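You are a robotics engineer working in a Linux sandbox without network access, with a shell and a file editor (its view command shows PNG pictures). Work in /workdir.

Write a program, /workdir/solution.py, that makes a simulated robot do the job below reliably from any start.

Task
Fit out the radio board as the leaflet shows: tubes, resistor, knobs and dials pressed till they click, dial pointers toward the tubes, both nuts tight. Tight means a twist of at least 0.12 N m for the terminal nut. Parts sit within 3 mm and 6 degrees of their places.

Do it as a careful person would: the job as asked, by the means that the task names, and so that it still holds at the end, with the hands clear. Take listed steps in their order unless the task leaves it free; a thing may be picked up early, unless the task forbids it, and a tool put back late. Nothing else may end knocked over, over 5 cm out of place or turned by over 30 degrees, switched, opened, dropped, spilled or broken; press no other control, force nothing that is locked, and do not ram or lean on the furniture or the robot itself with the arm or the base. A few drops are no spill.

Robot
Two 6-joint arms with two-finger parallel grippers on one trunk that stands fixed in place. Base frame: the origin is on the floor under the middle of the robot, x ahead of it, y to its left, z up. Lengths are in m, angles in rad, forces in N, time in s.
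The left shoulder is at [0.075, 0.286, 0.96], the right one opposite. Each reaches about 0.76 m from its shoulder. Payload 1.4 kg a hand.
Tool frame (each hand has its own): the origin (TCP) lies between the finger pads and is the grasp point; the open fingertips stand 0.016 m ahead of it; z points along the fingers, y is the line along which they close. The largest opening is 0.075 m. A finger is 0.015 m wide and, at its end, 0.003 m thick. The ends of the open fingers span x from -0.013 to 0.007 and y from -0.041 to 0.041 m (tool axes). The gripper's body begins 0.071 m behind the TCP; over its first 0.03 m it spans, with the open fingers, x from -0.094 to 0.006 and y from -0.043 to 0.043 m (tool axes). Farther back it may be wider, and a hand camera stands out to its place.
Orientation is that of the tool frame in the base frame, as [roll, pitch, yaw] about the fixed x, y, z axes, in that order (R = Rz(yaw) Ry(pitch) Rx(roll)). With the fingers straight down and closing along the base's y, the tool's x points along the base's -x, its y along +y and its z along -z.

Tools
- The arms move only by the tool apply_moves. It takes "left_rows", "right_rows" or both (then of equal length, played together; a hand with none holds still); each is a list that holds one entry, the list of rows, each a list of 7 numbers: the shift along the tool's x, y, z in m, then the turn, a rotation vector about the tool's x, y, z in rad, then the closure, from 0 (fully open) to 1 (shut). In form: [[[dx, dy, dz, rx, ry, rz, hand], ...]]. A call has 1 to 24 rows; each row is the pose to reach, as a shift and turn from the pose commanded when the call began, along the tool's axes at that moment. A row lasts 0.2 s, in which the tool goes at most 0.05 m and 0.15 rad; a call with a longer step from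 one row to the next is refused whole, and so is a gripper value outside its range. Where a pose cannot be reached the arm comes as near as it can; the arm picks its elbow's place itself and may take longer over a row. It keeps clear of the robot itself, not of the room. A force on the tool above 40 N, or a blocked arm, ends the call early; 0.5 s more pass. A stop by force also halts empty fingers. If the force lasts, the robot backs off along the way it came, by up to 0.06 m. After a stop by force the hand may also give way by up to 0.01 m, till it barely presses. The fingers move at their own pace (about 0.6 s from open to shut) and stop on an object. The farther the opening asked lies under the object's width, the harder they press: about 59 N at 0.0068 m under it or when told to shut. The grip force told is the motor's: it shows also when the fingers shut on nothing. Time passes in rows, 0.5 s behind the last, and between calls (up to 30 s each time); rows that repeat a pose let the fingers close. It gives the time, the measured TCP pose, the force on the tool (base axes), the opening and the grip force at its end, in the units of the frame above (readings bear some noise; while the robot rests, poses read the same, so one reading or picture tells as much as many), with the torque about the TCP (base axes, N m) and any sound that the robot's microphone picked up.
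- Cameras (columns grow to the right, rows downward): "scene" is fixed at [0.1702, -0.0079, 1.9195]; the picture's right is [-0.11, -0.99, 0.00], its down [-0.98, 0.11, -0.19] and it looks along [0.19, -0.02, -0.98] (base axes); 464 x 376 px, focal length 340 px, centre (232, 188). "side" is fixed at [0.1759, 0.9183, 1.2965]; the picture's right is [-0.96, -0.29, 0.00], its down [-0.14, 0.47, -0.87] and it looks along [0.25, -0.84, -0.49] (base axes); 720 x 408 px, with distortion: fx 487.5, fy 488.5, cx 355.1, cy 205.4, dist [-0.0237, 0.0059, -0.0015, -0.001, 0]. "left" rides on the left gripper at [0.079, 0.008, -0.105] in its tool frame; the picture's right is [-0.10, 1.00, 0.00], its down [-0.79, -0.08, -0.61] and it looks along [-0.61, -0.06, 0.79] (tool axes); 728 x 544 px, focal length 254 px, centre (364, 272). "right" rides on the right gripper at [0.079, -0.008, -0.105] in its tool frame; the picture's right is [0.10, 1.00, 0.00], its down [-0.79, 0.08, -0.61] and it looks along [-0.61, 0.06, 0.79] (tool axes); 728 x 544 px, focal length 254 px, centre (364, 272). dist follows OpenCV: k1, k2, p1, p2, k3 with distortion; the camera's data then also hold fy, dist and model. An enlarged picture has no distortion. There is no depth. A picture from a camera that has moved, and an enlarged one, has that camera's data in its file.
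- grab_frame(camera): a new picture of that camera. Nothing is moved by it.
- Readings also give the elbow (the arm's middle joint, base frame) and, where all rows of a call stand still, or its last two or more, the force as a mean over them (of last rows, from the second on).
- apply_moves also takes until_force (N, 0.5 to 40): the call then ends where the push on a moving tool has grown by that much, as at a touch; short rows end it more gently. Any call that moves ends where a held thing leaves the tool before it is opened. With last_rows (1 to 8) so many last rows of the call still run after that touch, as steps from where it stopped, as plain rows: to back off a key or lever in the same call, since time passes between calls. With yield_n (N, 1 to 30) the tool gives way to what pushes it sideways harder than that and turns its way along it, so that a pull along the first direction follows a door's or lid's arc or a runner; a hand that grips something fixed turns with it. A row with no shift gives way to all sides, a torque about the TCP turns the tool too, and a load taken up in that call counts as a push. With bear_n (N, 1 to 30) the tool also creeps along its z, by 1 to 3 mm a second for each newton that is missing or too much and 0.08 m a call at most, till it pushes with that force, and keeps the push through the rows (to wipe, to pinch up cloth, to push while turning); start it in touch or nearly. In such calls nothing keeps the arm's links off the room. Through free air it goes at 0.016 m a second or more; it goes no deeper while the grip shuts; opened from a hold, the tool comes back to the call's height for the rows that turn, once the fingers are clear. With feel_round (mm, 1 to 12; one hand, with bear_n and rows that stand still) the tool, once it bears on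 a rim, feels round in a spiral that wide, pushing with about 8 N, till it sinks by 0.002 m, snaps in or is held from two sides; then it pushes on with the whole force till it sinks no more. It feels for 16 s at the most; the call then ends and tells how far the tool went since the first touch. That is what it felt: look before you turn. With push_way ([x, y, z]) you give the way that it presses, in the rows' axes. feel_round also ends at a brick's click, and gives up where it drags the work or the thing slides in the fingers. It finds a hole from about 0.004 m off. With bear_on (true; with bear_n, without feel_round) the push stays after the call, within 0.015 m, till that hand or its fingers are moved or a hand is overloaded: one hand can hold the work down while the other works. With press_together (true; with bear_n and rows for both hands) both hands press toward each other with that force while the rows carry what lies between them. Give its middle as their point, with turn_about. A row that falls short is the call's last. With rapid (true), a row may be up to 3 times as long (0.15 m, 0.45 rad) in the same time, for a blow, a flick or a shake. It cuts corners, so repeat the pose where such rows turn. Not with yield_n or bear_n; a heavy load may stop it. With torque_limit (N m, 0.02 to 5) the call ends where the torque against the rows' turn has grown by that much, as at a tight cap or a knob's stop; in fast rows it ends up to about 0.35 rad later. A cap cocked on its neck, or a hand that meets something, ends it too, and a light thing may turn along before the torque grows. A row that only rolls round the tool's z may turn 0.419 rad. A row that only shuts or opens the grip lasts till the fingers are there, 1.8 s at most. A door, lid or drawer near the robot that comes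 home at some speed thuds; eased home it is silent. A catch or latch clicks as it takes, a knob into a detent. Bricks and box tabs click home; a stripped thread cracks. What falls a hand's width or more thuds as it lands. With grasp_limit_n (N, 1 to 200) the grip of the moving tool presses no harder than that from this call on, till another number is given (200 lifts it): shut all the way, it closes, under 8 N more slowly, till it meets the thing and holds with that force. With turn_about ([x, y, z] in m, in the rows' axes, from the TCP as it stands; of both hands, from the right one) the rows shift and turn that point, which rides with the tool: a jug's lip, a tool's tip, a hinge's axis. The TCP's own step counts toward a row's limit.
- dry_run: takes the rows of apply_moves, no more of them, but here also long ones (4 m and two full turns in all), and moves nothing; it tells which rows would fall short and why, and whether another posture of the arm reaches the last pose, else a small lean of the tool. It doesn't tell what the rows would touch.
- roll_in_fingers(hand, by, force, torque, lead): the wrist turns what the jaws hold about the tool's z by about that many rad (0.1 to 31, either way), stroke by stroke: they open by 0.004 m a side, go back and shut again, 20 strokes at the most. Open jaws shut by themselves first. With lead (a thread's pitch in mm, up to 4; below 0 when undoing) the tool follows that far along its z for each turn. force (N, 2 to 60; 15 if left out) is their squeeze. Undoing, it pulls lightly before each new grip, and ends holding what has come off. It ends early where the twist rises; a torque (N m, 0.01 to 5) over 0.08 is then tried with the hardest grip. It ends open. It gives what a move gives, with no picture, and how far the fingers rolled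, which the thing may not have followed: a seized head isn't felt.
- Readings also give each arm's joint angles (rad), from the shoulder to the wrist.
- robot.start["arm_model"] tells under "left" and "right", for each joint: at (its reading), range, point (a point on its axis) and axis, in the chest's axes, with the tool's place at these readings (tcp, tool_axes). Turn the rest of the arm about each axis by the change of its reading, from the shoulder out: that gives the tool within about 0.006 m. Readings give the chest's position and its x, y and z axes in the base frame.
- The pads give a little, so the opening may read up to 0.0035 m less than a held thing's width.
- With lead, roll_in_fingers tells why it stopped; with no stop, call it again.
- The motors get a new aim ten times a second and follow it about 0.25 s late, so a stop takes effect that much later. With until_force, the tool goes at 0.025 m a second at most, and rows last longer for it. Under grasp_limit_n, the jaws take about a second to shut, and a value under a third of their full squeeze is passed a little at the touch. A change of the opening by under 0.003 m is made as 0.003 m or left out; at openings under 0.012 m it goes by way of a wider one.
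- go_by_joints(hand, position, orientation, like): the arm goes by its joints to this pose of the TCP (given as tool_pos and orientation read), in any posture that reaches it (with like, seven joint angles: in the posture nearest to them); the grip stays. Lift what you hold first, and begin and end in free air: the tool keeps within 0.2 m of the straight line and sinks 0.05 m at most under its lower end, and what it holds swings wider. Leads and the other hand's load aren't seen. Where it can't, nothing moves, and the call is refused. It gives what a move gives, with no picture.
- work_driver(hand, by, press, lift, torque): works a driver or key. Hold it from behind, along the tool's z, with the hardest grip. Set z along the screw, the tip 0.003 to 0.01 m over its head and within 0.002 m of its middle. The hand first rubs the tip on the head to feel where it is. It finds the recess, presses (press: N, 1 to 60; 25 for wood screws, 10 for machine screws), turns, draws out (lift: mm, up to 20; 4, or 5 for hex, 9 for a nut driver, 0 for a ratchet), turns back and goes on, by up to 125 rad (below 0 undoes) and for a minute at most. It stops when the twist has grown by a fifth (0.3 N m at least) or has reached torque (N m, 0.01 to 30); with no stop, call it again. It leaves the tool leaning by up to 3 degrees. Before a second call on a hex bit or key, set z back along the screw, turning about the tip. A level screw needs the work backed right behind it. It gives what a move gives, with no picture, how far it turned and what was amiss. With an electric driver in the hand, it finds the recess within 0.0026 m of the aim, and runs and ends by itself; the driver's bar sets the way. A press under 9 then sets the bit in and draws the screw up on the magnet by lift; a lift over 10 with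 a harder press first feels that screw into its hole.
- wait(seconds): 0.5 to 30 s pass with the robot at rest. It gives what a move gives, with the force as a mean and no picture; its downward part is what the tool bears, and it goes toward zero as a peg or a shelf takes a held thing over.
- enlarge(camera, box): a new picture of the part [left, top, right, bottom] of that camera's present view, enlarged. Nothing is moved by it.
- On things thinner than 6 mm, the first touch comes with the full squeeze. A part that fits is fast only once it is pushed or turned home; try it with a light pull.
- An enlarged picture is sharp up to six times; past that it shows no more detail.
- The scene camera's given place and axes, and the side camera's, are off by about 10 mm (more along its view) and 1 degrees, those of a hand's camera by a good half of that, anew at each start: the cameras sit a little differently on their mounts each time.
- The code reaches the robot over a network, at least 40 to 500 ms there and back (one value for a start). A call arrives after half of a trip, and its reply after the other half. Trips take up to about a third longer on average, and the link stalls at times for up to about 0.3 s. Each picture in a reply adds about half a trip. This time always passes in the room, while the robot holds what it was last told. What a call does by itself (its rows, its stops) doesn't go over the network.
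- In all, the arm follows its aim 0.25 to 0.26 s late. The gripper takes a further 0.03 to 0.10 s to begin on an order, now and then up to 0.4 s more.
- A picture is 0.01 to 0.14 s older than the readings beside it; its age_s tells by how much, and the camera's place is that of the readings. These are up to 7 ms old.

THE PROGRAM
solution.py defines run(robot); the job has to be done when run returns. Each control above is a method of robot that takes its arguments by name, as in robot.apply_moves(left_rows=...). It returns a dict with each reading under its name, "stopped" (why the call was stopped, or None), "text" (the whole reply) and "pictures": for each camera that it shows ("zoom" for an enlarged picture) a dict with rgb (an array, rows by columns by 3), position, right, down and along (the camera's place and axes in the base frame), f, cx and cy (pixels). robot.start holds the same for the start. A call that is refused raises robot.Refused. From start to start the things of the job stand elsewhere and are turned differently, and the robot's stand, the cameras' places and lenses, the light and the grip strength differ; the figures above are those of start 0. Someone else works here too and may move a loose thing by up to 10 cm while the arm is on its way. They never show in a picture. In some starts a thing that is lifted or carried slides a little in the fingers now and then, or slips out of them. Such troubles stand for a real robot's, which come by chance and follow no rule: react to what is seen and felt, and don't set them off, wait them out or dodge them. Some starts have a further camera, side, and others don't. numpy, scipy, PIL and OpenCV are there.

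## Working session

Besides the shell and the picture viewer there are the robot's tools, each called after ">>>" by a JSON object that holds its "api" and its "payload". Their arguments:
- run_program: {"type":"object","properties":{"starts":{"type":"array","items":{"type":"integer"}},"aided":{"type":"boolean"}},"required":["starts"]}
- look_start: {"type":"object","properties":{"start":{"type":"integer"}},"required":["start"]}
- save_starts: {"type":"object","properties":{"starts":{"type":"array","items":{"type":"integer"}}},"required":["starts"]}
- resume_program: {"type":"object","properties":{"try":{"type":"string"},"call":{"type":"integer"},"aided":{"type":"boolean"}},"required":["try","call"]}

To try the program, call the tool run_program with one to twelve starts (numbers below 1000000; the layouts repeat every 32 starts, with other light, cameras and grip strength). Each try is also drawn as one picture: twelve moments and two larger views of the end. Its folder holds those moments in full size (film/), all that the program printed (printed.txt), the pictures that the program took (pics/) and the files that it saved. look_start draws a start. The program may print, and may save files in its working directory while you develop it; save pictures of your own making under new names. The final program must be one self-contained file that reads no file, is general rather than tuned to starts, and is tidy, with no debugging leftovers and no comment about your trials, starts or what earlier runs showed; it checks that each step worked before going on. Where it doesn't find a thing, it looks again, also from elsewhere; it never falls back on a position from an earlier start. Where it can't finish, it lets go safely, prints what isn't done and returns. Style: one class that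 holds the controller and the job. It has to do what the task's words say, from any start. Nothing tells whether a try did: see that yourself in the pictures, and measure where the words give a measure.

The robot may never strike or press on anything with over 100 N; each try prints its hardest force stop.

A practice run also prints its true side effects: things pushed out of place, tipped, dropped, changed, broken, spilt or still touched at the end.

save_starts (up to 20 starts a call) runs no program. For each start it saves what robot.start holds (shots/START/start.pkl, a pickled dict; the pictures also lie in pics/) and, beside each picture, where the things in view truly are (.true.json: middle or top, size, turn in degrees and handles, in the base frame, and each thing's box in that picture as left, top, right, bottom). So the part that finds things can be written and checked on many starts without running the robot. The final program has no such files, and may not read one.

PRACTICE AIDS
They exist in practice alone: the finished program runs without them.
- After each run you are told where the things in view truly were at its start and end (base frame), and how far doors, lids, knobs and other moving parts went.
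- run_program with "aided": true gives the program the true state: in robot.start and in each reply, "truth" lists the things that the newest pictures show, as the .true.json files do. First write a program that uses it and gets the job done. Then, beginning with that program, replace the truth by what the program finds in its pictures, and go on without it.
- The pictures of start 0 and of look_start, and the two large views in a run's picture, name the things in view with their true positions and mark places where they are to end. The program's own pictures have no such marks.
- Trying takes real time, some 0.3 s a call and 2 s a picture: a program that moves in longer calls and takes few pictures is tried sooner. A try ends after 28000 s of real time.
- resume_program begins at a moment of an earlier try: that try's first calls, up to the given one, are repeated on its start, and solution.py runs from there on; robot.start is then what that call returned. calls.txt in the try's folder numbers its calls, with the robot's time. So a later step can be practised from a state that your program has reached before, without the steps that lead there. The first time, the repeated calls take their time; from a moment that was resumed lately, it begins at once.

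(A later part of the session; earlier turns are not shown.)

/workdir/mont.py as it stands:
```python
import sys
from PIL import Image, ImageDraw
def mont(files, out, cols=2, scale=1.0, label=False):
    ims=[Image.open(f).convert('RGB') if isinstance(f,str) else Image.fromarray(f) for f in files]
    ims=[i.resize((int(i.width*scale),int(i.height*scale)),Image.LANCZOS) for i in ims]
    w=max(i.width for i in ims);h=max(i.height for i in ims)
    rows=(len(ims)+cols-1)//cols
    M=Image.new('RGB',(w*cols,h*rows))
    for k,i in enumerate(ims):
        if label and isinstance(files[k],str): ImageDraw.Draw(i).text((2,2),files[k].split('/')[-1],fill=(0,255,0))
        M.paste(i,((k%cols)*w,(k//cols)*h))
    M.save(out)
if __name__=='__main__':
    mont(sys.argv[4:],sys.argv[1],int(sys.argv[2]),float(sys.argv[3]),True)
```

```bash
cd /workdir && cat src/e_find.py
```

```text
    # Finding things

    def survey(self):
        """Views of the whole table from both hands."""
        views = []
        for hand, side in SIDE.items():
            for x, y, heading, lean in OUTLOOKS:
                angles = self.solve(hand, shift(x, y * side, 0.98) @ pointing(heading * side, lean))
                if not np.isnan(angles).any() and self.clearances(hand, angles, self.obstacles(hand)).min() > 15 * MM:
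                    self.travel(hand, angles)
                    views.append(self.hide_hand(self.look(hand, box=WIDE)))
        return views

    def view_of(self, points, elevation, distance, earlier, shunned=np.zeros(3)):
        """Go and look at these points from about this elevation, not from a shunned side nor as in the earlier views."""
        middle = points.mean(0)

        def cost(rays):
            alike = sum(np.maximum(unit(rays) @ unit(view.pose[:3, 3] - middle) - 0.75, 0) for view in earlier)
            return (2 * abs(np.arcsin(unit(rays)[:, 2]) - elevation) + 4 * length(rays) + 6 * alike
                    + 3 * np.maximum(unit(rays) @ shunned, 0))

        _, angles, hand = min((self.vantage(hand, middle, cost, distance) for hand in SIDE), key=first_of)
        if angles is None:
            raise Failed("there is no place to look from")
        self.travel(hand, angles)
        return self.hide_hand(self.look(hand, points))

    def search(self, views, parts, least):
        """Find in these views where the given parts lie, if they show with at least this merit; tells whether all do."""
        fixed = self.walls + [place_block(self.board, BOARD_BLOCKS[0])]
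        for view in views:
            view.wood, view.usual = wood_map(view, self.table, fixed + self.racks)
        maps = {height * MM: tint_maps(views, height * MM) for height in (7, 17, 35, 60)}
        for kind_of_part in KINDS.values():
            lost = [part for part in parts if part.kind is kind_of_part]
            if lost:
                taken = fixed + [item for part in self.parts if part.pose is not None
                                 for item in blocks_of(part.kind, part.pose)]
                poses = search_parts(views, maps, kind_of_part, self.table, taken, self.doubt, len(lost), least)
                # Those nearest to the row of sockets go first, before tall tubes stand beside them.
                poses.sort(key=lambda pose: length(((invert(self.board) @ pose)[:2, 3] - (0, 0.1)) * (0.4, 1)))
                for part, pose in zip(lost, poses):
                    part.pose, part.last_seen = pose, middle_of(part.kind, pose)
                note('found', kind_of_part.name, [middle_of(kind_of_part, pose) * 1e3 for pose in poses])
        return all(part.pose is not None for part in parts)

    def calibrate_scene(self):
        """Correct the fixed camera's pose by how it sees the board."""
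        whole = to_view(self.robot.start["pictures"]["scene"])
        middle, size = project(whole, self.board[:3, 3]), np.array(whole.clear.shape[::-1])
        corner = np.clip(middle - size / 5, 0, 0.6 * size)
        box = np.round(np.r_[corner, corner + 0.4 * size], 2).tolist()
        view = to_view(self.robot.enlarge(camera="scene", box=box)["pictures"]["zoom"])
        fit = search_board(view, [self.board] + spot_board(view)[:3])
        note('scene', fit and (fit.share, S(invert(self.board) @ fit.pose)))
        close = fit and abs(heading_of(invert(self.board) @ fit.pose)) < 10 * DEG
        self.scene_pose = self.board @ invert(fit.pose) @ whole.pose if close else whole.pose

    def overview(self):
        """The fixed camera's view of the table, with both arms parked."""
        for hand in SIDE:
            self.park(hand)
        view = to_view(self.robot.grab_frame(camera="scene")["pictures"]["scene"])
        view.pose = self.scene_pose
        for hand in SIDE:
            for centre, radius in zip(*self.balls(hand, PARKED, OPENING)):
                hide(view, square_round(centre, radius))
        return view

    def take_stock(self):
        """Calibrate the arms and find the board, its surroundings and the parts."""
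        for hand, arm in self.arms.items():
            arm.width = 0.0
            self.play(hand, [PARKED])
        for hand in SIDE:
            self.calibrate_arm(hand)
        self.calibrate_scene()
        views = self.survey()
        self.walls, self.racks, self.table = spot_furniture(views, self.board)
        self.doubt = 0.15 * np.clip(length(MAP - self.board[:3, 3]) / 0.1 - 5.2, 0, 1.5)
        self.search(views, self.parts, 0.4)
        self.scene = self.overview()

    def examine(self, part):
        """Look closely at a loose part, from several sides if need be; tells whether it is really there."""
        kind_of_part, views, surest = part.kind, [], 1.0
        for remaining in (2, 1, 0):
            # A coil's pins show from low down, and not from its top end.
            elevation, shunned = (24, part.pose[:3, 2] * (1, 1, 0)) if kind_of_part.extras else (55, np.zeros(3))
            views.append(self.view_of(corners_of(kind_of_part, part.pose, 20 * MM), elevation * DEG, (0.16, 0.4), views, shunned))
            middle = shift(*middle_of(kind_of_part, part.pose))
            fits = [max((check_part(views, kind_of_part, shift(*shake) @ middle @ turn(Z, end) @ invert(middle) @ part.pose)
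                         for shake in np.array([(0, 0), (1, 0), (-1, 0), (0, 1), (0, -1)]) * 9 * MM), key=first_of)
                    for end in ((0,) if is_upright(part.pose) else (0, np.pi))]
            if kind_of_part.extras:
                fits = [fit for fit in fits if not any(is_reversed(view, kind_of_part, fit[1]) for view in views)] or fits
            share, pose = fits[-1] if fits[-1][0] > fits[0][0] + 0.06 else fits[0]
            spins = kind_of_part.period and pose[2, 2] > -0.3
            if spins and share > 0.5:
                lead, spun = max((find_spin(views[-1], kind_of_part, self.refit(views[-1], kind_of_part, near).pose)
                                  for good, near in fits if good > 0.8 * share), key=first_of)
                surest, pose = (lead, spun) if lead > surest else (surest, pose)
            note('examine', views[-1].hand, [fit[0] for fit in fits], surest, (middle_of(kind_of_part, pose) - middle[:3, 3]) * 1e3, pose[:3, 2] @ part.pose[:3, 2])
            if share > 0.45:
                part.pose, part.last_seen = pose, middle_of(kind_of_part, pose)
                if share > (0.56 if len(views) > 1 else 0.66) and (surest > 3 or not spins or not remaining):
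                    return True
            elif len(views) > 1 or share < 0.3:
                break
        return False

    def likely_places(self, part):
        """Sets of points to search for a lost part: what has turned up and where it was, round there, then anywhere."""
        if part.last_seen is not None:
            known = [item for other in self.parts if other.pose is not None for item in blocks_of(other.kind, other.pose)]
            unexplained = self.arrivals * (np.min([gap_to(known, MAP + (0, 0, z)) for z in (0.01, 0.04)], 0) > 5 * MM)
            note('arrivals', [point * 1e3 for point in spot_arrivals(unexplained, part.kind)])
            below = np.r_[part.last_seen[:2], TABLE]
            yield spot_arrivals(unexplained, part.kind) + [below]
            views = []
            for _ in range(3):
                views.append(self.view_of(square_round(below, 0.13), 70 * DEG, (0.28, 0.45), views))
            if self.search(views, [part], 0.5):
                yield [part.last_seen]
        for _ in range(3):
            if self.search(self.survey(), [part], 0.3):
                yield [part.last_seen]

    def views_round(self, point, reach):
        """Views of a point from up to three sides, well above whatever may lie there."""
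        views, self.reserved = [], [block(shift(*point[:2], TABLE), 0, 0, 0, 0.045, 0.16)]
        with suppress(Failed):
            for elevation in (60, 42, 42):
                views.append(self.view_of(square_round(np.r_[point[:2], TABLE + 0.025], reach), elevation * DEG, (0.18, 0.4), views))
        self.reserved = []
        return views

    def identify(self, part, points):
        """Tells whether a part lies near one of these points, in whatever way. A doubtful pose has to show twice."""
        kind_of_part, part.pose = part.kind, None
        things = [item for item in self.things() if not any(item is rack for rack in self.racks)]
        leads = [(0.6, point, np.inf, 2) for point in points]
        while leads:
            _, point, earlier, looks_left = leads.pop(np.argmax([lead[0] for lead in leads]))
            self.doubt += 0.06 * (length((MAP - point)[..., :2]) < 0.03) * looks_left
            views = self.views_round(point, 0.6 * kind_of_part.height + 0.035)
            share, pose = find_pose(views, kind_of_part, point, things, self.racks) if len(views) > 1 else (0, None)
            note('identify', point * 1e3, share, pose is not None and (middle_of(part.kind, pose) * 1e3, np.arccos(pose[2, 2].clip(-1, 1)) / DEG))
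            if share > 0.42:
                point, spine = middle_of(kind_of_part, pose), carry(pose, kind_of_part.balls[:, :3])
                if share > 0.7 or (share > 0.53 and abs(spine - earlier).max() < 6 * MM):
                    part.pose, part.last_seen = pose, point
                    return True
                leads += [(share, point, spine, looks_left - 1)] if looks_left else []
        return False

    def find_again(self, part):
        """Search for a lost part; tells whether it was found."""
        for points in self.likely_places(part):
            if part.pose is not None and self.examine(part):
                return True
            if self.identify(part, points):
                if part.kind.period:
                    self.examine(part)
                return True
        return False

    def watch_table(self, needed=None):
        """Take a new overview and search for all loose parts that have left their places; one may be needed now."""
        before, self.scene = self.scene, self.overview()
        change, fresh = compare_views(before, self.scene)
        self.arrivals = sample(fresh, map_pixels(self.scene, TABLE + 0.02)) * self.table
        loose = [part for part in self.parts if not part.seated and part.last_seen is not None and part is not needed]
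        gone = [part for part in loose
                if part.pose is None or (change_on(self.scene, change, part) > 0.008 and not self.examine(part))]
        note('watch', [part.kind.name for part in gone])
        for part in gone:
            part.pose = None
        if needed and not self.find_again(needed):
            raise Failed("it is not to be found")
        for part in gone:
            if not self.find_again(part):
                part.last_seen = None

    def locate(self, part):
        """Make sure where and how a loose part lies."""
        if part.pose is None or not self.examine(part):
            part.pose = None
            self.watch_table(part)

    def refit(self, view, kind_of_part, pose):
        """Fit a resting part closely, near a known pose."""
        return fit_part(view, kind_of_part, pose, resting(kind_of_part, pose, 4, 1, 0.4, 6), (7, 4, 2, 1), 0.3 * MM)

    def fit_board(self, view):
        """The board's pose as it shows in a view, whatever may hide some of it."""
        arm, clear = self.arms[view.hand], view.clear.copy()
        self.hide_hand(view)
        for part in self.parts:
            pose = self.tool(view.hand, view.angles) @ invert(arm.grasp) if part is arm.held else part.pose
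            for item in [] if pose is None else blocks_of(part.kind, pose):
                hide(view, block_points(item))
        for spread, reaches in ((3, (6, 3, 1.5, 0.8, 0.5)), (8, (14, 9, 6, 3, 1.5, 0.8, 0.5))):
            fit = fit_edges([view], board_edges, self.board, certainty(spread, spread, 2, 0.4, 0.4, spread / 6), reaches)
            note('  board', S(invert(self.board) @ fit.pose), fit.share, fit.count)
            if fit.share > 0.35 or fit.sought < 40:
                view.clear = clear
                if fit.share <= 0.35:
                    return self.board
                if length((fit.pose - self.board)[:2, 3]) > 7 * MM:
                    self.move_board(fit.pose)
                return fit.pose
        self.board_lost = True
        raise Failed("the board does not show where it was")

    def see_held(self, hand, around=None):
        """Measure how the part sits in the fingers, in a view that also shows the surroundings of a point."""
        arm = self.arms[hand]
        kind_of_part = arm.held.kind
        points = corners_of(kind_of_part, self.tool(hand) @ invert(arm.grasp), 8 * MM)
        view = self.look(hand, points if around is None else np.vstack([points, square_round(around, 0.06)]))
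        tool, taken = self.tool(hand, view.angles), invert(arm.first_grasp)
        steady, slid = (fit_part(view, kind_of_part, tool @ taken,
                                 reframe(certainty(slide, 1.5, slide, 0.7, swivel, 0.7), taken), reaches, 0.3 * MM)
                        for slide, swivel, reaches in ((1.5, 0.6, (4, 2, 1, 0.6)), (6, 8, (12, 7, 4, 2, 1, 0.6))))
        # A loose fit always finds a few edges more; the farther it has strayed, the more it has to gain.
        strayed = abs(to_step(invert(steady.pose) @ slid.pose)[:5] / (4 * MM, 4 * MM, 6 * MM, 4 * DEG, 4 * DEG)).max()
        fit = slid if slid.share > steady.share + np.interp(strayed, (0.5, 1), (0.07, 0.16)) else steady
        lead, spun = find_spin(view, kind_of_part, fit.pose) if len(kind_of_part.marks) else (0, fit.pose)
        spin = heading_of(invert(fit.pose) @ spun)
        pose = fit.pose @ turn(Z, spin * (0.4 if abs(spin) < 7 * DEG else 1) * (lead > 8))
        note('  held', S(arm.first_grasp @ invert(tool) @ pose), (steady.share, slid.share), lead)
        if fit.share < 0.33:
            raise Failed("it does not show in the fingers")
        arm.grasp = invert(pose) @ tool
        arm.first_grasp = arm.grasp if fit is slid else invert(pose) @ fit.pose @ arm.first_grasp
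        return view

    def posture_to_show(self, hand):
        """Motor angles that turn the foot of the held part toward the camera of the other, parked hand."""
        arm, draw, count = self.arms[hand], self.random.uniform, 60000
        camera, foot = self.camera(OTHER[hand], PARKED), invert(arm.grasp)
        rays = unit(np.c_[draw(-1.15, 1.15, count), draw(-0.85, -0.2, count), np.ones(count)])
        tools = shift(*carry(camera, rays * draw(0.2, 0.34, (count, 1))).T) @ to_pose(
            np.c_[0 * rays, Rotation.random(count, self.random).as_rotvec()]) @ arm.grasp
        angles, sight = self.solve(hand, tools), unit((arm.grasp @ invert(tools) @ camera)[:, :3, 3])
        costs = (6 * abs(np.arccos(-sight[:, 2]) - 35 * DEG) + 0.4 * length(angles - arm.target)
                 + np.exp(-np.minimum(angles - LOWEST, HIGHEST - angles) / 0.12).sum(1))
        best = np.argsort(costs)[:np.isfinite(costs).sum()]
        best = best[self.clearances(hand, angles[best], self.obstacles(hand)).min(1) > 18 * MM][:300]
        if not len(best):
            raise Failed("there is no room to show its pins")
        lines, balls = carry(foot, sight[best, None] * np.linspace(0.02, 0.2, 10)[:, None]), hand_balls(arm.width)
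        hidden = (length(lines[:, :, None] - balls[:, :3]) - balls[:, 3]).min((1, 2)) < 8 * MM
        return angles[best[np.argmin(hidden)]]

    def see_pins(self, hand):
        """Measure the spin of a held coil with the other hand's camera: from its own, the coil hides its pins."""
        arm = self.arms[hand]
        kind_of_part = arm.held.kind
        for _ in range(3):
            self.travel(hand, self.posture_to_show(hand))
            pose = self.tool(hand) @ invert(arm.grasp)
            view = self.hide_hand(self.look(OTHER[hand], corners_of(kind_of_part, pose, 15 * MM)))
            fit = fit_edges([view], lambda eye: solid_edges(kind_of_part.solid, eye, np.array(SHINY), 1.5 * MM), pose,
                            resting(kind_of_part, pose, 6, 6, 2, 2), (14, 9, 5, 3, 1.5, 1), 0.3 * MM)
            lead, spun = find_spin(view, kind_of_part, fit.pose)
            spin = turn(Z, -heading_of(invert(pose) @ spun))
            note('pins', S(invert(pose) @ fit.pose), fit.share, lead, heading_of(spin) / DEG)
            if fit.share > 0.4 and lead > 4:
                arm.grasp, arm.first_grasp = spin @ arm.grasp, spin @ arm.first_grasp
                return
            if fit.share > 0.4 and is_reversed(view, kind_of_part, fit.pose):
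                arm.grasp, arm.first_grasp = END_FOR_END @ arm.grasp, END_FOR_END @ arm.first_grasp
                raise Failed("it is held the wrong way round")
        raise Failed("its pins do not show")

    def measure(self, hand, seat):
        """Where the held part is, in the board's frame."""
        view = self.see_held(hand, (self.board @ seat)[:3, 3])
        return invert(self.fit_board(view)) @ self.tool(hand, view.angles) @ invert(self.arms[hand].grasp)

    def see_seated(self, part, hand=None, elevation=45 * DEG):
        """How far a part on the board is off its known pose, and that pose, as this hand or a fresh view shows it."""
        points = np.vstack([square_round(part.pose[:3, 3], 0.06), corners_of(part.kind, part.pose, 5 * MM)])
        view = self.hide_hand(self.look(hand, points)) if hand else self.view_of(points, elevation, (0.16, 0.4), [])
        seat = invert(self.board) @ part.pose
        expected = self.fit_board(view) @ seat
        # The mount holds it from the sides, which settles what one view leaves open.
        fit = fit_part(view, part.kind, expected, resting(part.kind, expected, 1, 3, 1.5, 3), (6, 3, 1.5, 1), 0.2 * MM)
        note('seated', S(invert(expected) @ fit.pose), fit.share)
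        return invert(expected) @ fit.pose if fit.share > 0.3 else None, expected

    def check_place(self, part, hand=None):
        """Look whether a part that nothing holds down sits in its place: with this hand, and then from lower down."""
        part.pose = self.board @ part.place.seat
        for witness, elevation, highest in ((hand, 45, 2.5 * MM), (None, 30, 3.5 * MM)):
            error, _ = self.see_seated(part, witness, elevation * DEG)
            if error is not None and error[2, 3] < highest and length(error[:2, 3]) < 4.5 * MM and error[2, 2] > np.cos(5 * DEG):
                part.seated, part.last_seen = True, middle_of(part.kind, part.pose)
                return
        part.pose = None
```

```bash
cd /workdir && cat src/f_handle.py
```

```text
    # Handling

    def aimed(self, hand):
        return self.tool(hand, self.arms[hand].target)

    def grip(self, hand, width):
        arm = self.arms[hand]
        arm.width = width
        self.play(hand, [arm.target], arm.force)
        return self.reply[hand + "_width"]

    def has_slipped(self, hand):
        part = self.arms[hand].held
        return part is not None and self.reply[hand + "_width"] < part.kind.grip[0]

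    def glide(self, hand, pose, spacing=8 * MM, force=FREE):
        """Move the tool straight to a pose."""
        self.play(hand, self.line(hand, self.aimed(hand), pose, spacing), force)

    def bear(self, hand, force, steps=3):
        """Push with a force, by aiming as far off as the soft joints give."""
        self.play(hand, [self.arms[hand].target] * steps, force)

    def close_in(self, hand, part, grasp):
        """Bring the tool by sight to a pose in a resting part's frame, going on only while it is in line."""
        back, lead = BACK_OFF, np.zeros(3)
        goal = part.pose @ grasp @ shift(z=-back)
        self.travel(hand, self.solve(hand, goal))
        for _ in range(6):
            view = self.hide_hand(self.look(hand, corners_of(part.kind, part.pose, 8 * MM)))
            fit = self.refit(view, part.kind, part.pose)
            if fit.share < 0.33 or length(fit.pose[:3, 3] - part.pose[:3, 3]) > 12 * MM:
                raise Failed("it is no longer where it was")
            part.pose, tool = fit.pose, self.tool(hand, view.angles)
            miss = (invert(tool) @ part.pose @ grasp @ shift(z=-back))[:3, 3]
            note('  see', fit.share, back * 1e3, miss * 1e3, lead * 1e3)
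            if not back and length(miss * (1, 0.6, 1)) < 1.7 * MM:
                return
            lead += 0.6 * (invert(tool) @ goal)[:3, 3] * (not back, 1, not back)
            back = max(back - 2 * BACK_OFF / 3, 0) if abs(miss[1]) < 0.6 * GAP else back
            goal = part.pose @ grasp @ shift(z=-back)
            self.glide(hand, goal @ shift(*lead))
        if back:
            raise Failed("the hand does not get in line with it")

    def drag(self, part, hand, touch, way):
        """Draw a part that no grasp reaches toward open ground, under the shut fingertips."""
        self.grip(hand, 0)
        self.close_in(hand, part, invert(part.pose) @ shift(z=2 * HOVER) @ part.pose @ touch)
        self.glide(hand, shift(z=-2 * HOVER) @ self.aimed(hand), 1.5 * MM, (0, 0, -2.5))
        part.pose = shift(*way) @ part.pose
        self.glide(hand, shift(*way) @ self.aimed(hand), 4 * MM, (0, 0, -2.5))
        self.bear(hand, FREE)
        self.glide(hand, shift(z=LIFT) @ self.aimed(hand))
        self.leave(hand, part)

    def leave(self, hand, part):
        """A part that is left leaning or tipped settles in its own way, so its pose is no longer known."""
        part.last_seen = middle_of(part.kind, part.pose)
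        if abs(np.arccos(np.clip(part.pose[2, 2], -1, 1)) - part.kind.tilts[:, 0]).min() > 2 * DEG:
            self.park(hand)
            part.pose = None

    def take(self, hand, part, grasp):
        """Close in on a part and grip it."""
        arm = self.arms[hand]
        self.grip(hand, jaws(part.kind, GAP))
        self.close_in(hand, part, grasp)
        width = self.grip(hand, 0)
        note('gripped', width * 1e3)
        if not -5 * MM < width - jaws(part.kind, 0) < 2 * MM:
            self.grip(hand, jaws(part.kind, GAP))
            raise Failed("the fingers did not close on it properly")
        arm.grasp = arm.first_grasp = centred(invert(part.pose) @ self.tool(hand))
        arm.held, part.pose = part, None

    def pick(self, hand, part, grasp):
        """Take a part, lift it and see how it sits in the fingers."""
        self.take(hand, part, grasp)
        self.glide(hand, shift(z=LIFT) @ self.aimed(hand))
        self.see_held(hand)

    def let_go(self, hand, pose):
        """Leave the held part at this pose and draw back as far as the arm can."""
        arm = self.arms[hand]
        with suppress(Stopped):
            self.bear(hand, FREE, 2)
        part, arm.held = arm.held, None
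        part.pose, part.last_seen = pose, middle_of(part.kind, pose)
        self.grip(hand, jaws(part.kind, GAP))
        try:
            self.glide(hand, self.aimed(hand) @ shift(z=-BACK_OFF))
        except Failed:
            self.withdraw(hand)

    def set_down(self, hand, stopovers=None):
        """Put the held part on the bare table, where it can be taken up well again; if need be, from just above it."""
        arm, part = self.arms[hand], self.arms[hand].held
        poses, onward = stopovers or self.stopovers(part)
        for height in (0, 3 * MM, 6 * MM, 12 * MM):
            pose = self.destination(hand, shift(z=height) @ poses, onward)
            if pose is not None:
                break
        else:
            raise Failed("there is no room to put it down")
        self.travel(hand, self.solve(hand, shift(z=LIFT) @ pose @ arm.grasp))
        try:
            self.see_held(hand)
        except Failed:
            if self.has_slipped(hand):
                raise
        self.glide(hand, shift(z=5 * MM) @ pose @ arm.grasp)
        self.glide(hand, shift(z=-1.5 * MM) @ pose @ arm.grasp, 2 * MM)
        self.let_go(hand, shift(z=-height) @ pose)
        note('down', np.arccos(pose[2, 2].clip(-1, 1)) / DEG, describe(pose @ arm.grasp), height * 1e3)
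        self.leave(hand, part)

    def align(self, hand, seat, play):
        """Bring the held part by sight to a pose on the board."""
        arm, goal = self.arms[hand], self.aimed(hand)
        for gain in (1, 0.7, 0.5, 0.5, 0.5, 0.5):
            self.ease_in(hand, goal, shift(z=-HOVER) @ goal)
            seen = self.measure(hand, seat)
            miss = to_step(invert(seen) @ settle_spin(arm.held.kind, seat, seen))
            note(' align', (seen - seat)[:3, 3] * 1e3, miss[3:] / DEG)
            if length(miss[:3]) > 25 * MM or length(miss[3:]) > 25 * DEG:
                raise Failed("it has shifted in the fingers")
            if length((seen - seat)[:3, 3] * (1, 1, 0.2)) < play and length(miss[3:] * (1, 1, 0.7)) < 1.5 * DEG:
                break
            goal = goal @ invert(arm.grasp) @ to_pose(gain * miss) @ arm.grasp
        return seen

    def probe(self, hand, spot, seat):
        """Bear on a mount with the held part, harder if it only just bites; gives how far it is off its seat."""
        for push in (4, 10):
            if spot.guided:
                self.bear(hand, (0, 0, -push), 4)
            miss = (self.measure(hand, seat) - seat)[:3, 3]
            note(' probe', miss * 1e3, self.reply[hand + '_wrist_force'], push)
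            if not (spot.guided and spot.caught <= miss[2] < spot.biting):
                break
        return miss

    def enter(self, hand, spot, seat):
        """Lower the held part into its mount; where it lands beside it, lift it and try the likeliest spot left."""
        self.travel(hand, self.solve(hand, self.board @ shift(z=spot.headroom) @ seat @ self.arms[hand].grasp))
        if spot.headroom > spot.entry + 20 * MM:
            self.align(hand, shift(z=spot.headroom) @ seat, 2.5 * MM)
        self.glide(hand, shift(z=spot.entry + HOVER - spot.headroom) @ self.aimed(hand))
        sight = (seat - invert(self.board) @ self.camera(hand))[:2, 3]
        aims, chances, lead = carry(turn(Z, np.arctan2(sight[1], sight[0])), AIMS)[:, :2], CHANCES, np.zeros(2)
        for _ in range(8):
            aim = aims[chances.argmax()]
            seen = self.align(hand, shift(*(aim + lead), spot.entry + HOVER) @ seat, 1 * MM)
            top = self.aimed(hand)
            self.glide(hand, shift(z=spot.lowered - (seen - seat)[2, 3]) @ top, 2 * MM)
            miss = self.probe(hand, spot, seat)
            if spot.guided and miss[2] < spot.caught and length(miss[:2]) < 4.5 * MM:
                return self.glide(hand, shift(z=-spot.lowered) @ self.aimed(hand), force=(0, 0, -4))
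            if not spot.guided and miss[2] < spot.lowered + 4 * MM and length(miss[:2]) < 1.5 * MM:
                return None
            self.glide(hand, top)
            near = np.exp(-0.5 * (length(aims - miss[:2]) / MM) ** 2)
            if spot.guided and miss[2] < spot.biting:
                chances = chances * (near + 0.05)
            else:
                chances, lead = chances * (1.1 - near), np.clip(lead + 0.6 * (aim - miss[:2]), -2.5 * MM, 2.5 * MM)
        raise Failed("it does not go into its place")

    def press(self, hand):
        """Push the held part harder and harder; tells whether it clicked."""
        for force in PUSHES:
            if "snap" not in str(self.sounds):
                with suppress(Stopped):
                    self.bear(hand, force)
                note(' press', force, self.sounds[-1], self.reply[hand + '_wrist_force'], self.reply['stopped'] and 'stop')
        return "snap" in str(self.sounds)

    def press_home(self, hand, part, seat):
        """Press the held part until it clicks. Where no click is heard, a light pull tells whether it is fast."""
        height = 0.0
        if not self.press(hand):
            self.bear(hand, FREE)
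            height = (self.measure(hand, seat) - seat)[2, 3]
            self.glide(hand, shift(z=height + 8 * MM) @ self.aimed(hand), 3 * MM)
            part.seated = (self.measure(hand, seat) - seat)[2, 3] < height + 3 * MM
            note(' pull', height * 1e3, part.seated)
            if not part.seated:
                raise Failed("it does not click")
            self.glide(hand, shift(z=-8 * MM) @ self.aimed(hand))
        self.let_go(hand, self.board @ shift(z=height) @ seat)
        if height > 1.5 * MM:
            raise Failed("it sticks short of its place")

    def insert(self, hand, part, pose):
        """Put the held part in its place, let go of it and make sure that it is there."""
        seat = invert(self.board) @ pose
        self.sounds = []
        self.enter(hand, part.place, seat)
        if part.place.snaps:
            part.seated = True
            self.press_home(hand, part, seat)
        else:
            self.let_go(hand, self.board @ seat)
            self.check_place(part, hand)
        if not part.seated:
            raise Failed("it does not sit right")

    def press_again(self, part):
        """Take a part that sticks in its mount anew, and press it home."""
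        options = [(cost, hand, grasp) for hand in SIDE for grasp, cost in zip(*self.holds(hand, part, part.pose))]
        if not options:
            raise Failed("no grasp reaches it")
        _, hand, grasp = min(options, key=first_of)
        seat = invert(self.board) @ part.pose
        seat[2, 3] = part.place.seat[2, 3]
        self.sounds = []
        self.take(hand, part, grasp)
        self.press_home(hand, part, seat)

    # Tightening

    def plan_strokes(self, part):
        """The hand, and its grasps in clockwise order, that give the longest free stroke round a nut."""
        seat, best = self.board @ part.place.seat, (0, None, None)
        for hand in SIDE:
            obstacles = self.obstacles(hand, without=part)
            for lean in np.arange(-0.6, 1.1, 0.1):
                grasps = (shift(z=part.kind.grip[1:].mean()) @ pointing(-np.arange(NOTCHES) * 2 * np.pi / NOTCHES, lean)
                          @ shift(2.5 * MM, 0, -8.5 * MM))
                free = sum(self.rate_poses(hand, shift(z=depth) @ seat @ grasps, obstacles, jaws(part.kind, 4 * MM))
                           for depth in (0, -THREAD, LIFT)) < 15
                runs = np.array([np.roll(free, -k) for k in range(NOTCHES // 2)]).cumprod(0).sum(0)
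                merit = (runs.max() - 3) * (1 - 0.3 * abs(lean))
                if merit > best[0]:
                    best = merit, hand, np.roll(grasps, -runs.argmax(), 0)[:runs.max()]
        if best[1] is None:
            raise Failed("there is no room to turn it")
        note('strokes', best[1], len(best[2]), describe(seat @ best[2][len(best[2]) // 2]))
        return best[1:]

    def sweep(self, hand, poses):
        """Pass through these tool poses; gives the twist about the vertical that is felt at the end."""
        angles = self.solve(hand, poses)
        if np.isnan(angles).any(1).all():
            raise Failed("the way leads out of reach")
        self.play(hand, angles[~np.isnan(angles).any(1)])
        return self.reply[hand + "_ft_torque"][2]

    def tighten(self, part):
        """Run a nut down in a light grip, which slips once it is seated, and then pull it tight in a hard one."""
        hand, grasps = self.plan_strokes(part)
        loose, middle = jaws(part.kind, 4 * MM), len(grasps) // 2
        seat = self.board @ part.place.seat
        part.pose = shift(z=part.pose[2, 3] - seat[2, 3]) @ seat
        self.grip(hand, loose)
        self.travel(hand, self.solve(hand, shift(z=LIFT) @ part.pose @ grasps[middle]))
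        self.glide(hand, shift(z=12 * MM) @ part.pose @ grasps[middle])
        self.glide(hand, self.see_seated(part, hand)[1] @ grasps[middle])
        self.sweep(hand, self.aimed(hand) @ invert(grasps[middle]) @ grasps[:middle][::-1])
        advance, idle, passes = PITCH * (len(grasps) - 1) / NOTCHES, [], 0
        for stroke in range(int(1.8 * THREAD / advance) + 4):
            if stroke % round(PITCH / advance) == 0:
                error, pose = self.see_seated(part, hand)
                if error is None:
                    raise Failed("it does not show on its post")
                part.pose, pose = part.pose @ shift(z=error[2, 3]), pose @ shift(z=error[2, 3])
            nearly_down = len(idle) > 1 and seat[2, 3] - part.pose[2, 3] > THREAD - 1.2 * MM
            way = pose @ shift(z=-np.linspace(0, advance, len(grasps))) @ grasps
            self.grip(hand, jaws(part.kind, -1.8 * MM))
            idle.append(self.sweep(hand, way[:-2] if nearly_down else way))
            if nearly_down:
                twist = self.pull_tight(hand, pose, way[-3], np.median(idle))
                passes = passes + 1 + (twist > AMPLE_TWIST) if twist > TWIST else 0
            note(' stroke', stroke, (seat - part.pose)[2, 3] * 1e3, idle[-1], passes, self.reply[hand + '_width'])
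            self.grip(hand, loose)
            if passes >= 4:
                return self.glide(hand, shift(z=LIFT) @ self.aimed(hand))
            if not passes:
                part.pose, pose = part.pose @ shift(z=-advance), pose @ shift(z=-advance)
            self.sweep(hand, way[-3 if nearly_down else -1::-1])
        raise Failed("it does not get tight")

    def pull_tight(self, hand, pose, tool, idle):
        """Turn a nut on by small steps in the hardest grip; gives the highest twist that it has borne."""
        self.grip(hand, 0)
        highest = 0.0
        for angle in np.arange(3, 16, 3) * DEG:
            twist = self.sweep(hand, pose @ turn(Z, [-angle, -angle]) @ invert(pose) @ tool) - idle
            note('  twist', twist, self.sounds[-1])
            highest = max(highest, twist)
            if highest > AMPLE_TWIST or (angle > 5 * DEG and highest < 0.4 * TWIST):
                break
        return highest
```

```bash
cd /workdir && cat src/g_job.py; cat mk.sh dev/full.py dev/tap.py
```

```text
    # The job

    def withdraw(self, hand):
        """Draw a hand out of whatever it was at. What may be fast on the board is let go, never lifted."""
        arm = self.arms[hand]
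        if arm.held and arm.held.seated:
            self.let_go(hand, self.tool(hand) @ invert(arm.grasp))
        if self.has_slipped(hand):
            arm.held.last_seen, arm.held = middle_of(arm.held.kind, self.tool(hand) @ invert(arm.grasp)), None
        if self.clearances(hand, arm.target, self.obstacles(hand)).min() < 8 * MM:
            if not arm.held and self.reply[hand + "_gripper_force"] > 3 and self.reply[hand + "_width"] > 3 * MM:
                self.grip(hand, min(self.reply[hand + "_width"] + 2 * GAP, OPENING))
            up = np.array([1.0] if arm.held else [0, 0.5, 1])[:, None]
            reach = np.linspace(0.25, 1, 4) * LIFT
            ways = shift(z=up * reach) @ self.aimed(hand) @ shift(z=(up - 1) * reach)
            room = np.minimum(self.clearances(hand, self.solve(hand, ways), self.obstacles(hand)).min(-1), 4 * MM)
            with suppress(Failed):
                self.glide(hand, ways[np.nan_to_num(room, nan=-1).sum(1).argmax(), -1])

    def recover(self):
        """After a mishap: draw the hands back, find the board if it is lost and put down what is still held."""
        for hand in SIDE:
            self.withdraw(hand)
        if self.board_lost:
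            hand = "right" if self.arms["left"].held else "left"
            for each in (OTHER[hand], hand):
                self.park(each)
            try:
                self.overlook_board(hand)
            finally:
                self.play(hand, [PARKED])
        for hand, arm in self.arms.items():
            if arm.held:
                self.set_down(hand)
        for hand in SIDE:
            self.park(hand)

    def inspect(self):
        """Look whether the coils and cans, which nothing holds down, are still in their places."""
        standing = [part for part in self.parts if part.pose is not None and (part.kind.extras or part.kind.name == "can")]
        for part in standing:
            covered = any(other.kind.height > part.kind.height and length((other.pose - part.pose)[:2, 3]) < 0.03
                          for other in standing)
            errors = (self.see_seated(part)[0] for _ in range(2))
            if part.seated and not covered and all(error is None or length(error[:3, 3]) > 6 * MM for error in errors):
                print(f"{part.kind.name}: it has left its place")
                part.pose, part.seated, part.done = None, False, False

    def account_for(self, part, anew):
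        """After a mishap with a part, find out where it is, if asked without trusting its known pose."""
        off_place = np.inf if part.last_seen is None else length((part.last_seen - (self.board @ part.place.seat)[:3, 3])[:2])
        if off_place < 0.03 and not part.seated and not part.place.snaps:
            self.check_place(part)
        self.inspect()
        if not part.seated:
            part.pose = None if anew else part.pose
            self.watch_table(part)

    def persist(self, step, part):
        """Repeat a step until it tells that it is done or one trouble keeps coming back; tells whether it got there."""
        troubles, troubled = [], False
        for _ in range(16):
            try:
                if troubled:
                    self.recover()
                    self.account_for(part, anew=troubles.count(troubles[-1]) > 1)
                    troubled = False
                if step(part):
                    return True
            except (Failed, self.robot.Refused) as trouble:
                print(f"{part.kind.name}: {trouble}")
                troubles, troubled = troubles + [str(trouble)], True
                if troubles.count(troubles[-1]) > 4:
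                    break
        return False

    def fetch(self, part, stopovers=None):
        """Pick a part up, drawing it out first if need be; gives the hand and the stopovers, if it needs one."""
        for _ in range(5):
            self.locate(part)
            plan = self.plan_pick(part, stopovers)
            if plan:
                hand, grasp, stopovers = plan
                note('grasp', hand, describe(part.pose @ grasp))
                self.pick(hand, part, grasp)
                return hand, stopovers
            plan = self.plan_drag(part)
            if plan:
                self.drag(part, *plan)
            elif stopovers:
                break
            else:
                self.make_room(part)
        raise Failed("no grasp reaches it")

    def move_aside(self, part, reserved):
        """Put a part on the open table, clear of these obstacles."""
        self.reserved = reserved
        stopovers, self.reserved = self.stopovers(part), []
        self.set_down(*self.fetch(part, stopovers))

    def make_room(self, part):
        """Move aside the loose part that stands in the way of reaching this one."""
        middle = middle_of(part.kind, part.pose)
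        loose = sorted(((length(middle_of(other.kind, other.pose) - middle), other, other.pose) for other in self.parts
                        if other is not part and other.pose is not None and not other.seated), key=first_of)
        hindrance = None
        for distance, other, _ in loose:
            if distance < 0.2 and not hindrance:
                other.pose = None
                hindrance = other if self.plan_pick(part) or self.plan_drag(part) else None
        for _, other, pose in loose:
            other.pose = pose
        if not hindrance:
            raise Failed("it is out of reach")
        self.move_aside(hindrance, [block(shift(*middle), 0, 0, -0.1, 0.1, 0.16)])
        self.scene = self.overview()

    def keep_reachable(self, part):
        """Move a part to the open table if those fitted before it would shut it in."""
        before = self.parts[:[other is part for other in self.parts].index(True)]
        if part.pose is None or not before or length((invert(self.board) @ part.pose)[:2, 3] / (0.36, 0.27)) > 1:
            return True
        poses = [other.pose for other in before]
        for other in before:
            other.pose = self.board @ other.place.seat
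        shut_in = all(self.holds(hand, part, part.pose)[1].min(initial=np.inf) > 4.5 for hand in SIDE)
        reserved = [item for other in before for item in blocks_of(other.kind, other.pose)]
        for other, pose in zip(before, poses):
            other.pose = pose
        if shut_in:
            note('shut in', part.kind.name)
            self.move_aside(part, reserved)
        return True

    def fit(self, part):
        """Take a part to its place, or to a stopover if no single grasp does; tells whether its turn is over."""
        if part is not self.pending()[0]:
            return True
        if not part.seated:
            hand, stopovers = self.fetch(part)
            if part.kind.extras:
                self.see_pins(hand)
            seat = (self.board @ part.place.seat)[None]
            pose = None if stopovers else self.destination(hand, seat, fitting=True)
            if pose is None:
                self.set_down(hand, stopovers)
                return False
            note('insert', describe(pose @ self.arms[hand].grasp))
            self.insert(hand, part, pose)
        elif part.place.snaps:
            self.press_again(part)
        if part.kind.name == "nut":
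            self.tighten(part)
        part.done = True
        return True

    def pending(self):
        return [part for part in self.parts if not part.done]

    def review(self):
        """Check the table between two parts, and the board when all are fitted."""
        if self.pending():
            self.watch_table()
        else:
            self.inspect()
        return True

    def build(self):
        try:
            self.take_stock()
            for part in self.parts:
                if not self.persist(self.keep_reachable, part):
                    self.recover()
            for _ in range(2 * len(self.parts)):
                with suppress(Failed, self.robot.Refused):
                    self.review()
                note('==', len(self.parts) - len(self.pending()), [part.kind.name for part in self.pending()[:1]], 't', self.reply['time_s'])
                if not self.pending() or not self.persist(self.fit, self.pending()[0]):
                    break
        except (Failed, self.robot.Refused) as trouble:
            print(f"Cannot go on: {trouble}")
        self.finish()
        missing = [part.kind.name for part in self.pending()]
        print("Not done: " + ", ".join(missing) if missing else "The radio is fitted out.")

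    def finish(self):
        """Let go of everything and draw both arms back."""
        for _ in range(3):
            try:
                return self.recover()
            except (Failed, self.robot.Refused) as trouble:
                print(f"Drawing back: {trouble}")


def run(robot):
    RadioBuilder(robot).build()
#!/bin/bash
# mk.sh NAME [checkpoint.pkl]
cd /workdir; cat src/[a-y]_*.py dev/tap.py > solution.py
python - "$2" >> solution.py <<'P'
import sys,base64,zlib
print('CHECKPOINT =',repr(base64.b64encode(zlib.compress(open(sys.argv[1],'rb').read())).decode() if sys.argv[1] else ''))
P
cat "dev/$1.py" >> solution.py; python -m py_compile solution.py
import builtins
def print(*a): note('!!', *a)
class Cap(BaseException): pass
def run(robot):
    tap, b = harness(robot); TAP[0] = tap; bugs = [0]; t0 = time.process_time()
    def flush(): open('notes.txt', 'w').write('\n'.join(NOTES) + '\n')
    def guard(f):
        def g(*a):
            if b.reply['time_s'] > 2800 or bugs[0] > 6: raise Cap()
            try: return f(*a)
            except (Failed, robot.Refused): raise
            except Exception as e:
                note('BUG', traceback.format_exc()); bugs[0] += 1; raise Failed('bug ' + repr(e))
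        return g
    review = b.review
    def reviewed():
        if all(a.held is None for a in b.arms.values()): checkpoint(tap, b)
        flush(); note('cpu', time.process_time() - t0)
        return review()
    b.review = guard(reviewed); b.fit = guard(b.fit); b.watch_table = guard(b.watch_table); b.inspect = guard(b.inspect)
    b.keep_reachable = guard(b.keep_reachable)
    if CHECKPOINT: b.take_stock = lambda: None; b.keep_reachable = lambda part: True
    try: b.build()
    except Cap: note('!! CAP'); b.finish()
    except Exception: note('BUG', traceback.format_exc())
    flush(); finish(tap, b)
    builtins.print('not done', [k for k, p in enumerate(b.parts) if not p.done], 'troubles', sum('!!' in n for n in NOTES) - 1, 'bugs', sum('BUG' in n for n in NOTES))


import pickle, time, os, sys, base64, zlib, traceback
np.set_printoptions(precision=2, suppress=True, linewidth=200)
def S(T): return to_step(T) / np.repeat([MM, DEG], 3)
class Tap:
    def __init__(s, robot):
        s._r = robot; s.start = robot.start; s.Refused = robot.Refused; s.n = 0; s.log = []; s.truth = robot.start.get('truth'); s.views = []; s.tag = ''
    def __getattr__(s, name):
        def call(**kw):
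            s.n += 1
            r = getattr(s._r, name)(**kw)
            s.log.append(dict(n=s.n, name=name, kw=kw, tag=s.tag, reply={k: v for k, v in r.items() if k != 'pictures'},
                              pics={k: {a: b for a, b in p.items() if a != 'rgb'} for k, p in (r.get('pictures') or {}).items()}))
            if r.get('truth'): s.truth = r['truth']
            return r
        return call
def harness(robot):
    tap = Tap(robot); b = RadioBuilder.__new__(RadioBuilder)
    if CHECKPOINT:
        st = pickle.loads(zlib.decompress(base64.b64decode(CHECKPOINT)))
        tap.n = st.pop('n'); tap.start = dict(tap.start, pictures=st.pop('lens'))
        for p in tap.start['pictures'].values(): p['rgb'] = np.zeros(p.pop('shape'), np.uint8)
        b.__init__(tap); b.__dict__.update(st)
        for p, pl in zip(b.parts, PLACES): p.kind, p.place = pl.kind, pl
    else: b.__init__(tap)
    look = b.look
    def logged(hand, *a, **kw):
        v = look(hand, *a, **kw)
        tap.views.append(dict(n=tap.n, tag=tap.tag, hand=hand, angles=v.angles, pose=v.pose, errors=b.arms[hand].errors, width=b.reply[hand + '_width'], target=b.arms[hand].target, grasp=b.arms[hand].grasp)); return v
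    b.look = logged
    return tap, b
def state(tap, b):
    st = {k: v for k, v in b.__dict__.items() if k != 'robot' and not callable(v)}
    st['reply'] = {k: v for k, v in st['reply'].items() if k not in ('pictures', 'truth', 'arm_model')}
    st['n'] = tap.n; st['lens'] = {k: dict({a: c for a, c in p.items() if a != 'rgb'}, shape=p['rgb'].shape) for k, p in tap.start['pictures'].items()}
    for p in b.parts: p.kind = p.place = None
    data = pickle.dumps(st)
    for p, pl in zip(b.parts, PLACES): p.kind, p.place = pl.kind, pl
    return data
def checkpoint(tap, b, name=''):
    open(f'ck_{tap.n}.pkl', 'wb').write(state(tap, b))
    if name: print('checkpoint', name, tap.n)
def finish(tap, b):
    pickle.dump(dict(log=tap.log, views=tap.views, arms={h: SimpleNamespace(errors=a.errors) for h, a in b.arms.items()}, board=b.board_history, sightings=b.sightings), open('log.pkl', 'wb'))
def describe(T):
    z = T[:3, 2]; return 'lean %.0f to %.0f cam %.0f tilt %.0f' % (np.arccos(-z[2]) / DEG, np.arctan2(z[1], z[0]) / DEG, np.arcsin(-T[2, 0]) / DEG, np.arcsin(T[2, 1]) / DEG)
def fmt(x):
    if isinstance(x, (float, np.floating)): return '%.2f' % x
    if isinstance(x, np.ndarray): return '[' + ' '.join('%.1f' % v for v in x.ravel()) + ']'
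    if isinstance(x, dict): return ' '.join(k[0] + ':' + fmt(v) for k, v in x.items())
    if isinstance(x, (list, tuple)): return '(' + ' '.join(fmt(v) for v in x) + ')'
    return str(x)
NOTES = []; TAP = [None]
def note(*a):
    t = TAP[0]; NOTES.append((f'{t.n} ' if t else '') + ' '.join(fmt(x) for x in a))
```

```bash
cd /workdir && cat dev/lib2.py; cat tmp/ed.py; cat dev/tr.py; ls runs | tail -30; ls tmp | tail -80 | tr '\n' ' '; df -h . | tail -1
```

```text
import glob
exec(''.join(open(f).read() for f in sorted(glob.glob('/workdir/src/[a-y]_*.py')))); exec(open('/workdir/dev/tap.py').read())
def qof(r,h):
    q,m=r[h+'_joint angles'],-SIDE[h]; return np.array([m*q[0],q[1],q[3],q[4],m*(q[5]-np.pi/2),m*q[6]])
def told(r,h):
    T=shift(*r[h+'_tool_pos']); T[:3,:3]=Rotation.from_euler('xyz',r[h+'_orientation']).as_matrix(); return T
def commands(D):
    cmd={}
    for e in D['log']:
        r,kw=e['reply'],e['kw']
        if e['name']=='go_by_joints':
            T=shift(*kw['position']); T[:3,:3]=Rotation.from_euler('xyz',kw['orientation']).as_matrix(); cmd[kw['hand']]=T
        if e['name']=='apply_moves':
            h='left' if 'left_rows' in kw else 'right'
            rows=cmd[h]@to_pose(np.array(kw[h+'_rows'][0])[:,:6]); cmd[h]=rows[-1]
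            yield e,h,rows
def loadlog(n): return pickle.load(open(f'/workdir/runs/{n}/log.pkl','rb'))
import json,sys
from PIL import Image
sys.path.insert(0,'/workdir')
from mont import mont
def runview(D,run,n,mask=False):
    r=[v for v in D['views'] if v['n']==n][0]; e=[e for e in D['log'] if e['n']==n][0]; p=list(e['pics'].values())[0]
    im=np.array(Image.open(e['file']).convert('RGB')); T=tool_pose(r['hand'],r['angles'],r['errors'])
    v=SimpleNamespace(smoothed={},hand=r['hand'],angles=r['angles'],n=n,tool=T,grasp=r.get('grasp'),width=r['width'],pose=r['pose'].copy(),focal=p['f'],centre=np.array([p['cx'],p['cy']]),image=np.sqrt(im.astype(np.float32)/255+.01),clear=np.zeros(im.shape[:2],np.uint8),rgb=im,rec=r)
    v.clear[3:-3,3:-3]=255
    if mask:
        for c in finger_corners(r['width'])+[BODY]: hide(v,carry(T,c))
    return v
def draw(v,E,pose,im=None,col=(0,255,0),r=6):
    if im is None: im=v.rgb.copy()
    for u in project(v,carry(pose,E[:,:3])): cv2.circle(im,tuple((u*8).clip(-1e5,1e5).astype(int).tolist()),r,col,-1,cv2.LINE_AA,3)
    return im
def bright(im,g=.6): return (255*(im/255.)**g).astype(np.uint8)
def nextgrasp(D,n): return [v for v in D['views'] if v['n']>n][0]['grasp']
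def loadlog(run):
    d=f'/workdir/runs/{run}';D=pickle.load(open(d+'/log.pkl','rb'))
    F=sorted((f for f in glob.glob(d+'/pics/*.png') if not f.split('/')[-1].startswith('000')),key=lambda f:int(f.split('/')[-1].split('_')[0]))
    P=[e for e in D['log'] if e['pics']]
    for e,f in zip(P,F[len(F)-len(P):]): e['file']=f
    D['by']={e['n']:e for e in D['log']}; D['notes']=open(d+'/notes.txt').read().split('\n'); return D
import re
def sub(f,a,b,n=1):
    p='/workdir/src/'+f; s=open(p).read(); assert s.count(a)>=1,(f,a); assert n==0 or s.count(a)==n,(f,a,s.count(a)); open(p,'w').write(s.replace(a,b))
def method(f,name,new):
    """replace a whole def (method or function)"""
    p='/workdir/src/'+f; s=open(p).read(); m=re.search(r'^( *)def '+name+r'\(',s,re.M); assert m,(f,name); ind=m[1]
    e=re.compile(r'\n\n+(?='+ind+r'\S)' if not ind else r'\n\n+(?= {0,4}\S)').search(s,m.end()); end=e.start() if e else len(s.rstrip('\n'))
    open(p,'w').write(s[:m.start()]+new.strip('\n')+s[end:])
import sys,glob,re
for d in sorted(glob.glob(f'/workdir/runs/{sys.argv[1]}_start*'),key=lambda d:int(d.split('start')[1])):
    L=open(d+'/notes.txt').read().split('\n'); part=''; out=[]
    for l in L:
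        if ' == ' in l: part=l.split()[2]
        if '!!' in l or 'BUG' in l:
            t=re.sub(r'stopped in row \d+ \((\w)\w+ hand\)',r'\1',l.split('!! ')[-1].replace('silvered tube','silv')).split(';')[0][:48]
            if out and out[-1][1:3]==[part,t]: out[-1][3]+=1
            else: out.append([l.split()[0],part,t,1])
    print(d.split('_')[-1])
    for n,p,t,k in out: print('   ',n,'#'+p,t,'x%d'%k if k>1 else '')
031_start79
031_start80
031_start81
031_start82
032_start32
032_start33
033_start100
033_start101
033_start103
033_start104
033_start107
033_start109
033_start111
033_start112
033_start113
033_start97
033_start98
033_start99
034_start128
034_start131
034_start134
034_start137
034_start138
034_start139
034_start140
034_start141
034_start142
034_start144
034_start146
034_start147
notes5.txt notes6.txt notes7.txt notes8.txt notes9.txt o1 o1.txt o2 o2.txt pins.pkl pinsR0.pkl pinsR1.pkl pinsS0.pkl pinsS1.pkl plot.py q.py res0.pkl res1.pkl res10.pkl res11.pkl res12.pkl res13.pkl res14.pkl res16.pkl res19.pkl res2.pkl res3.pkl res4.pkl res5.pkl res6.pkl res7.pkl res8.pkl res9.pkl s1a.txt s1b.txt sa.txt sb.txt src_v1 src_v2 src_v3 src_v4 src_v5 src_v6 src_v7 src_v8 t1.py t2.py t3.py t4.py t5.py t6.py t7.py t8.py t9.py tm.py u1.py u10.py u11.py u12.py u13.py u2.py u3.py u4.py u5.py u6.py u7.py u8.py u9.py v1.py v2.py v3.py v4.py v5.py v6.py v7.py v8.py v9.py w1.py way1.pkl way16.pkl /dev/vda        252G   18G   64G  22% /
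```

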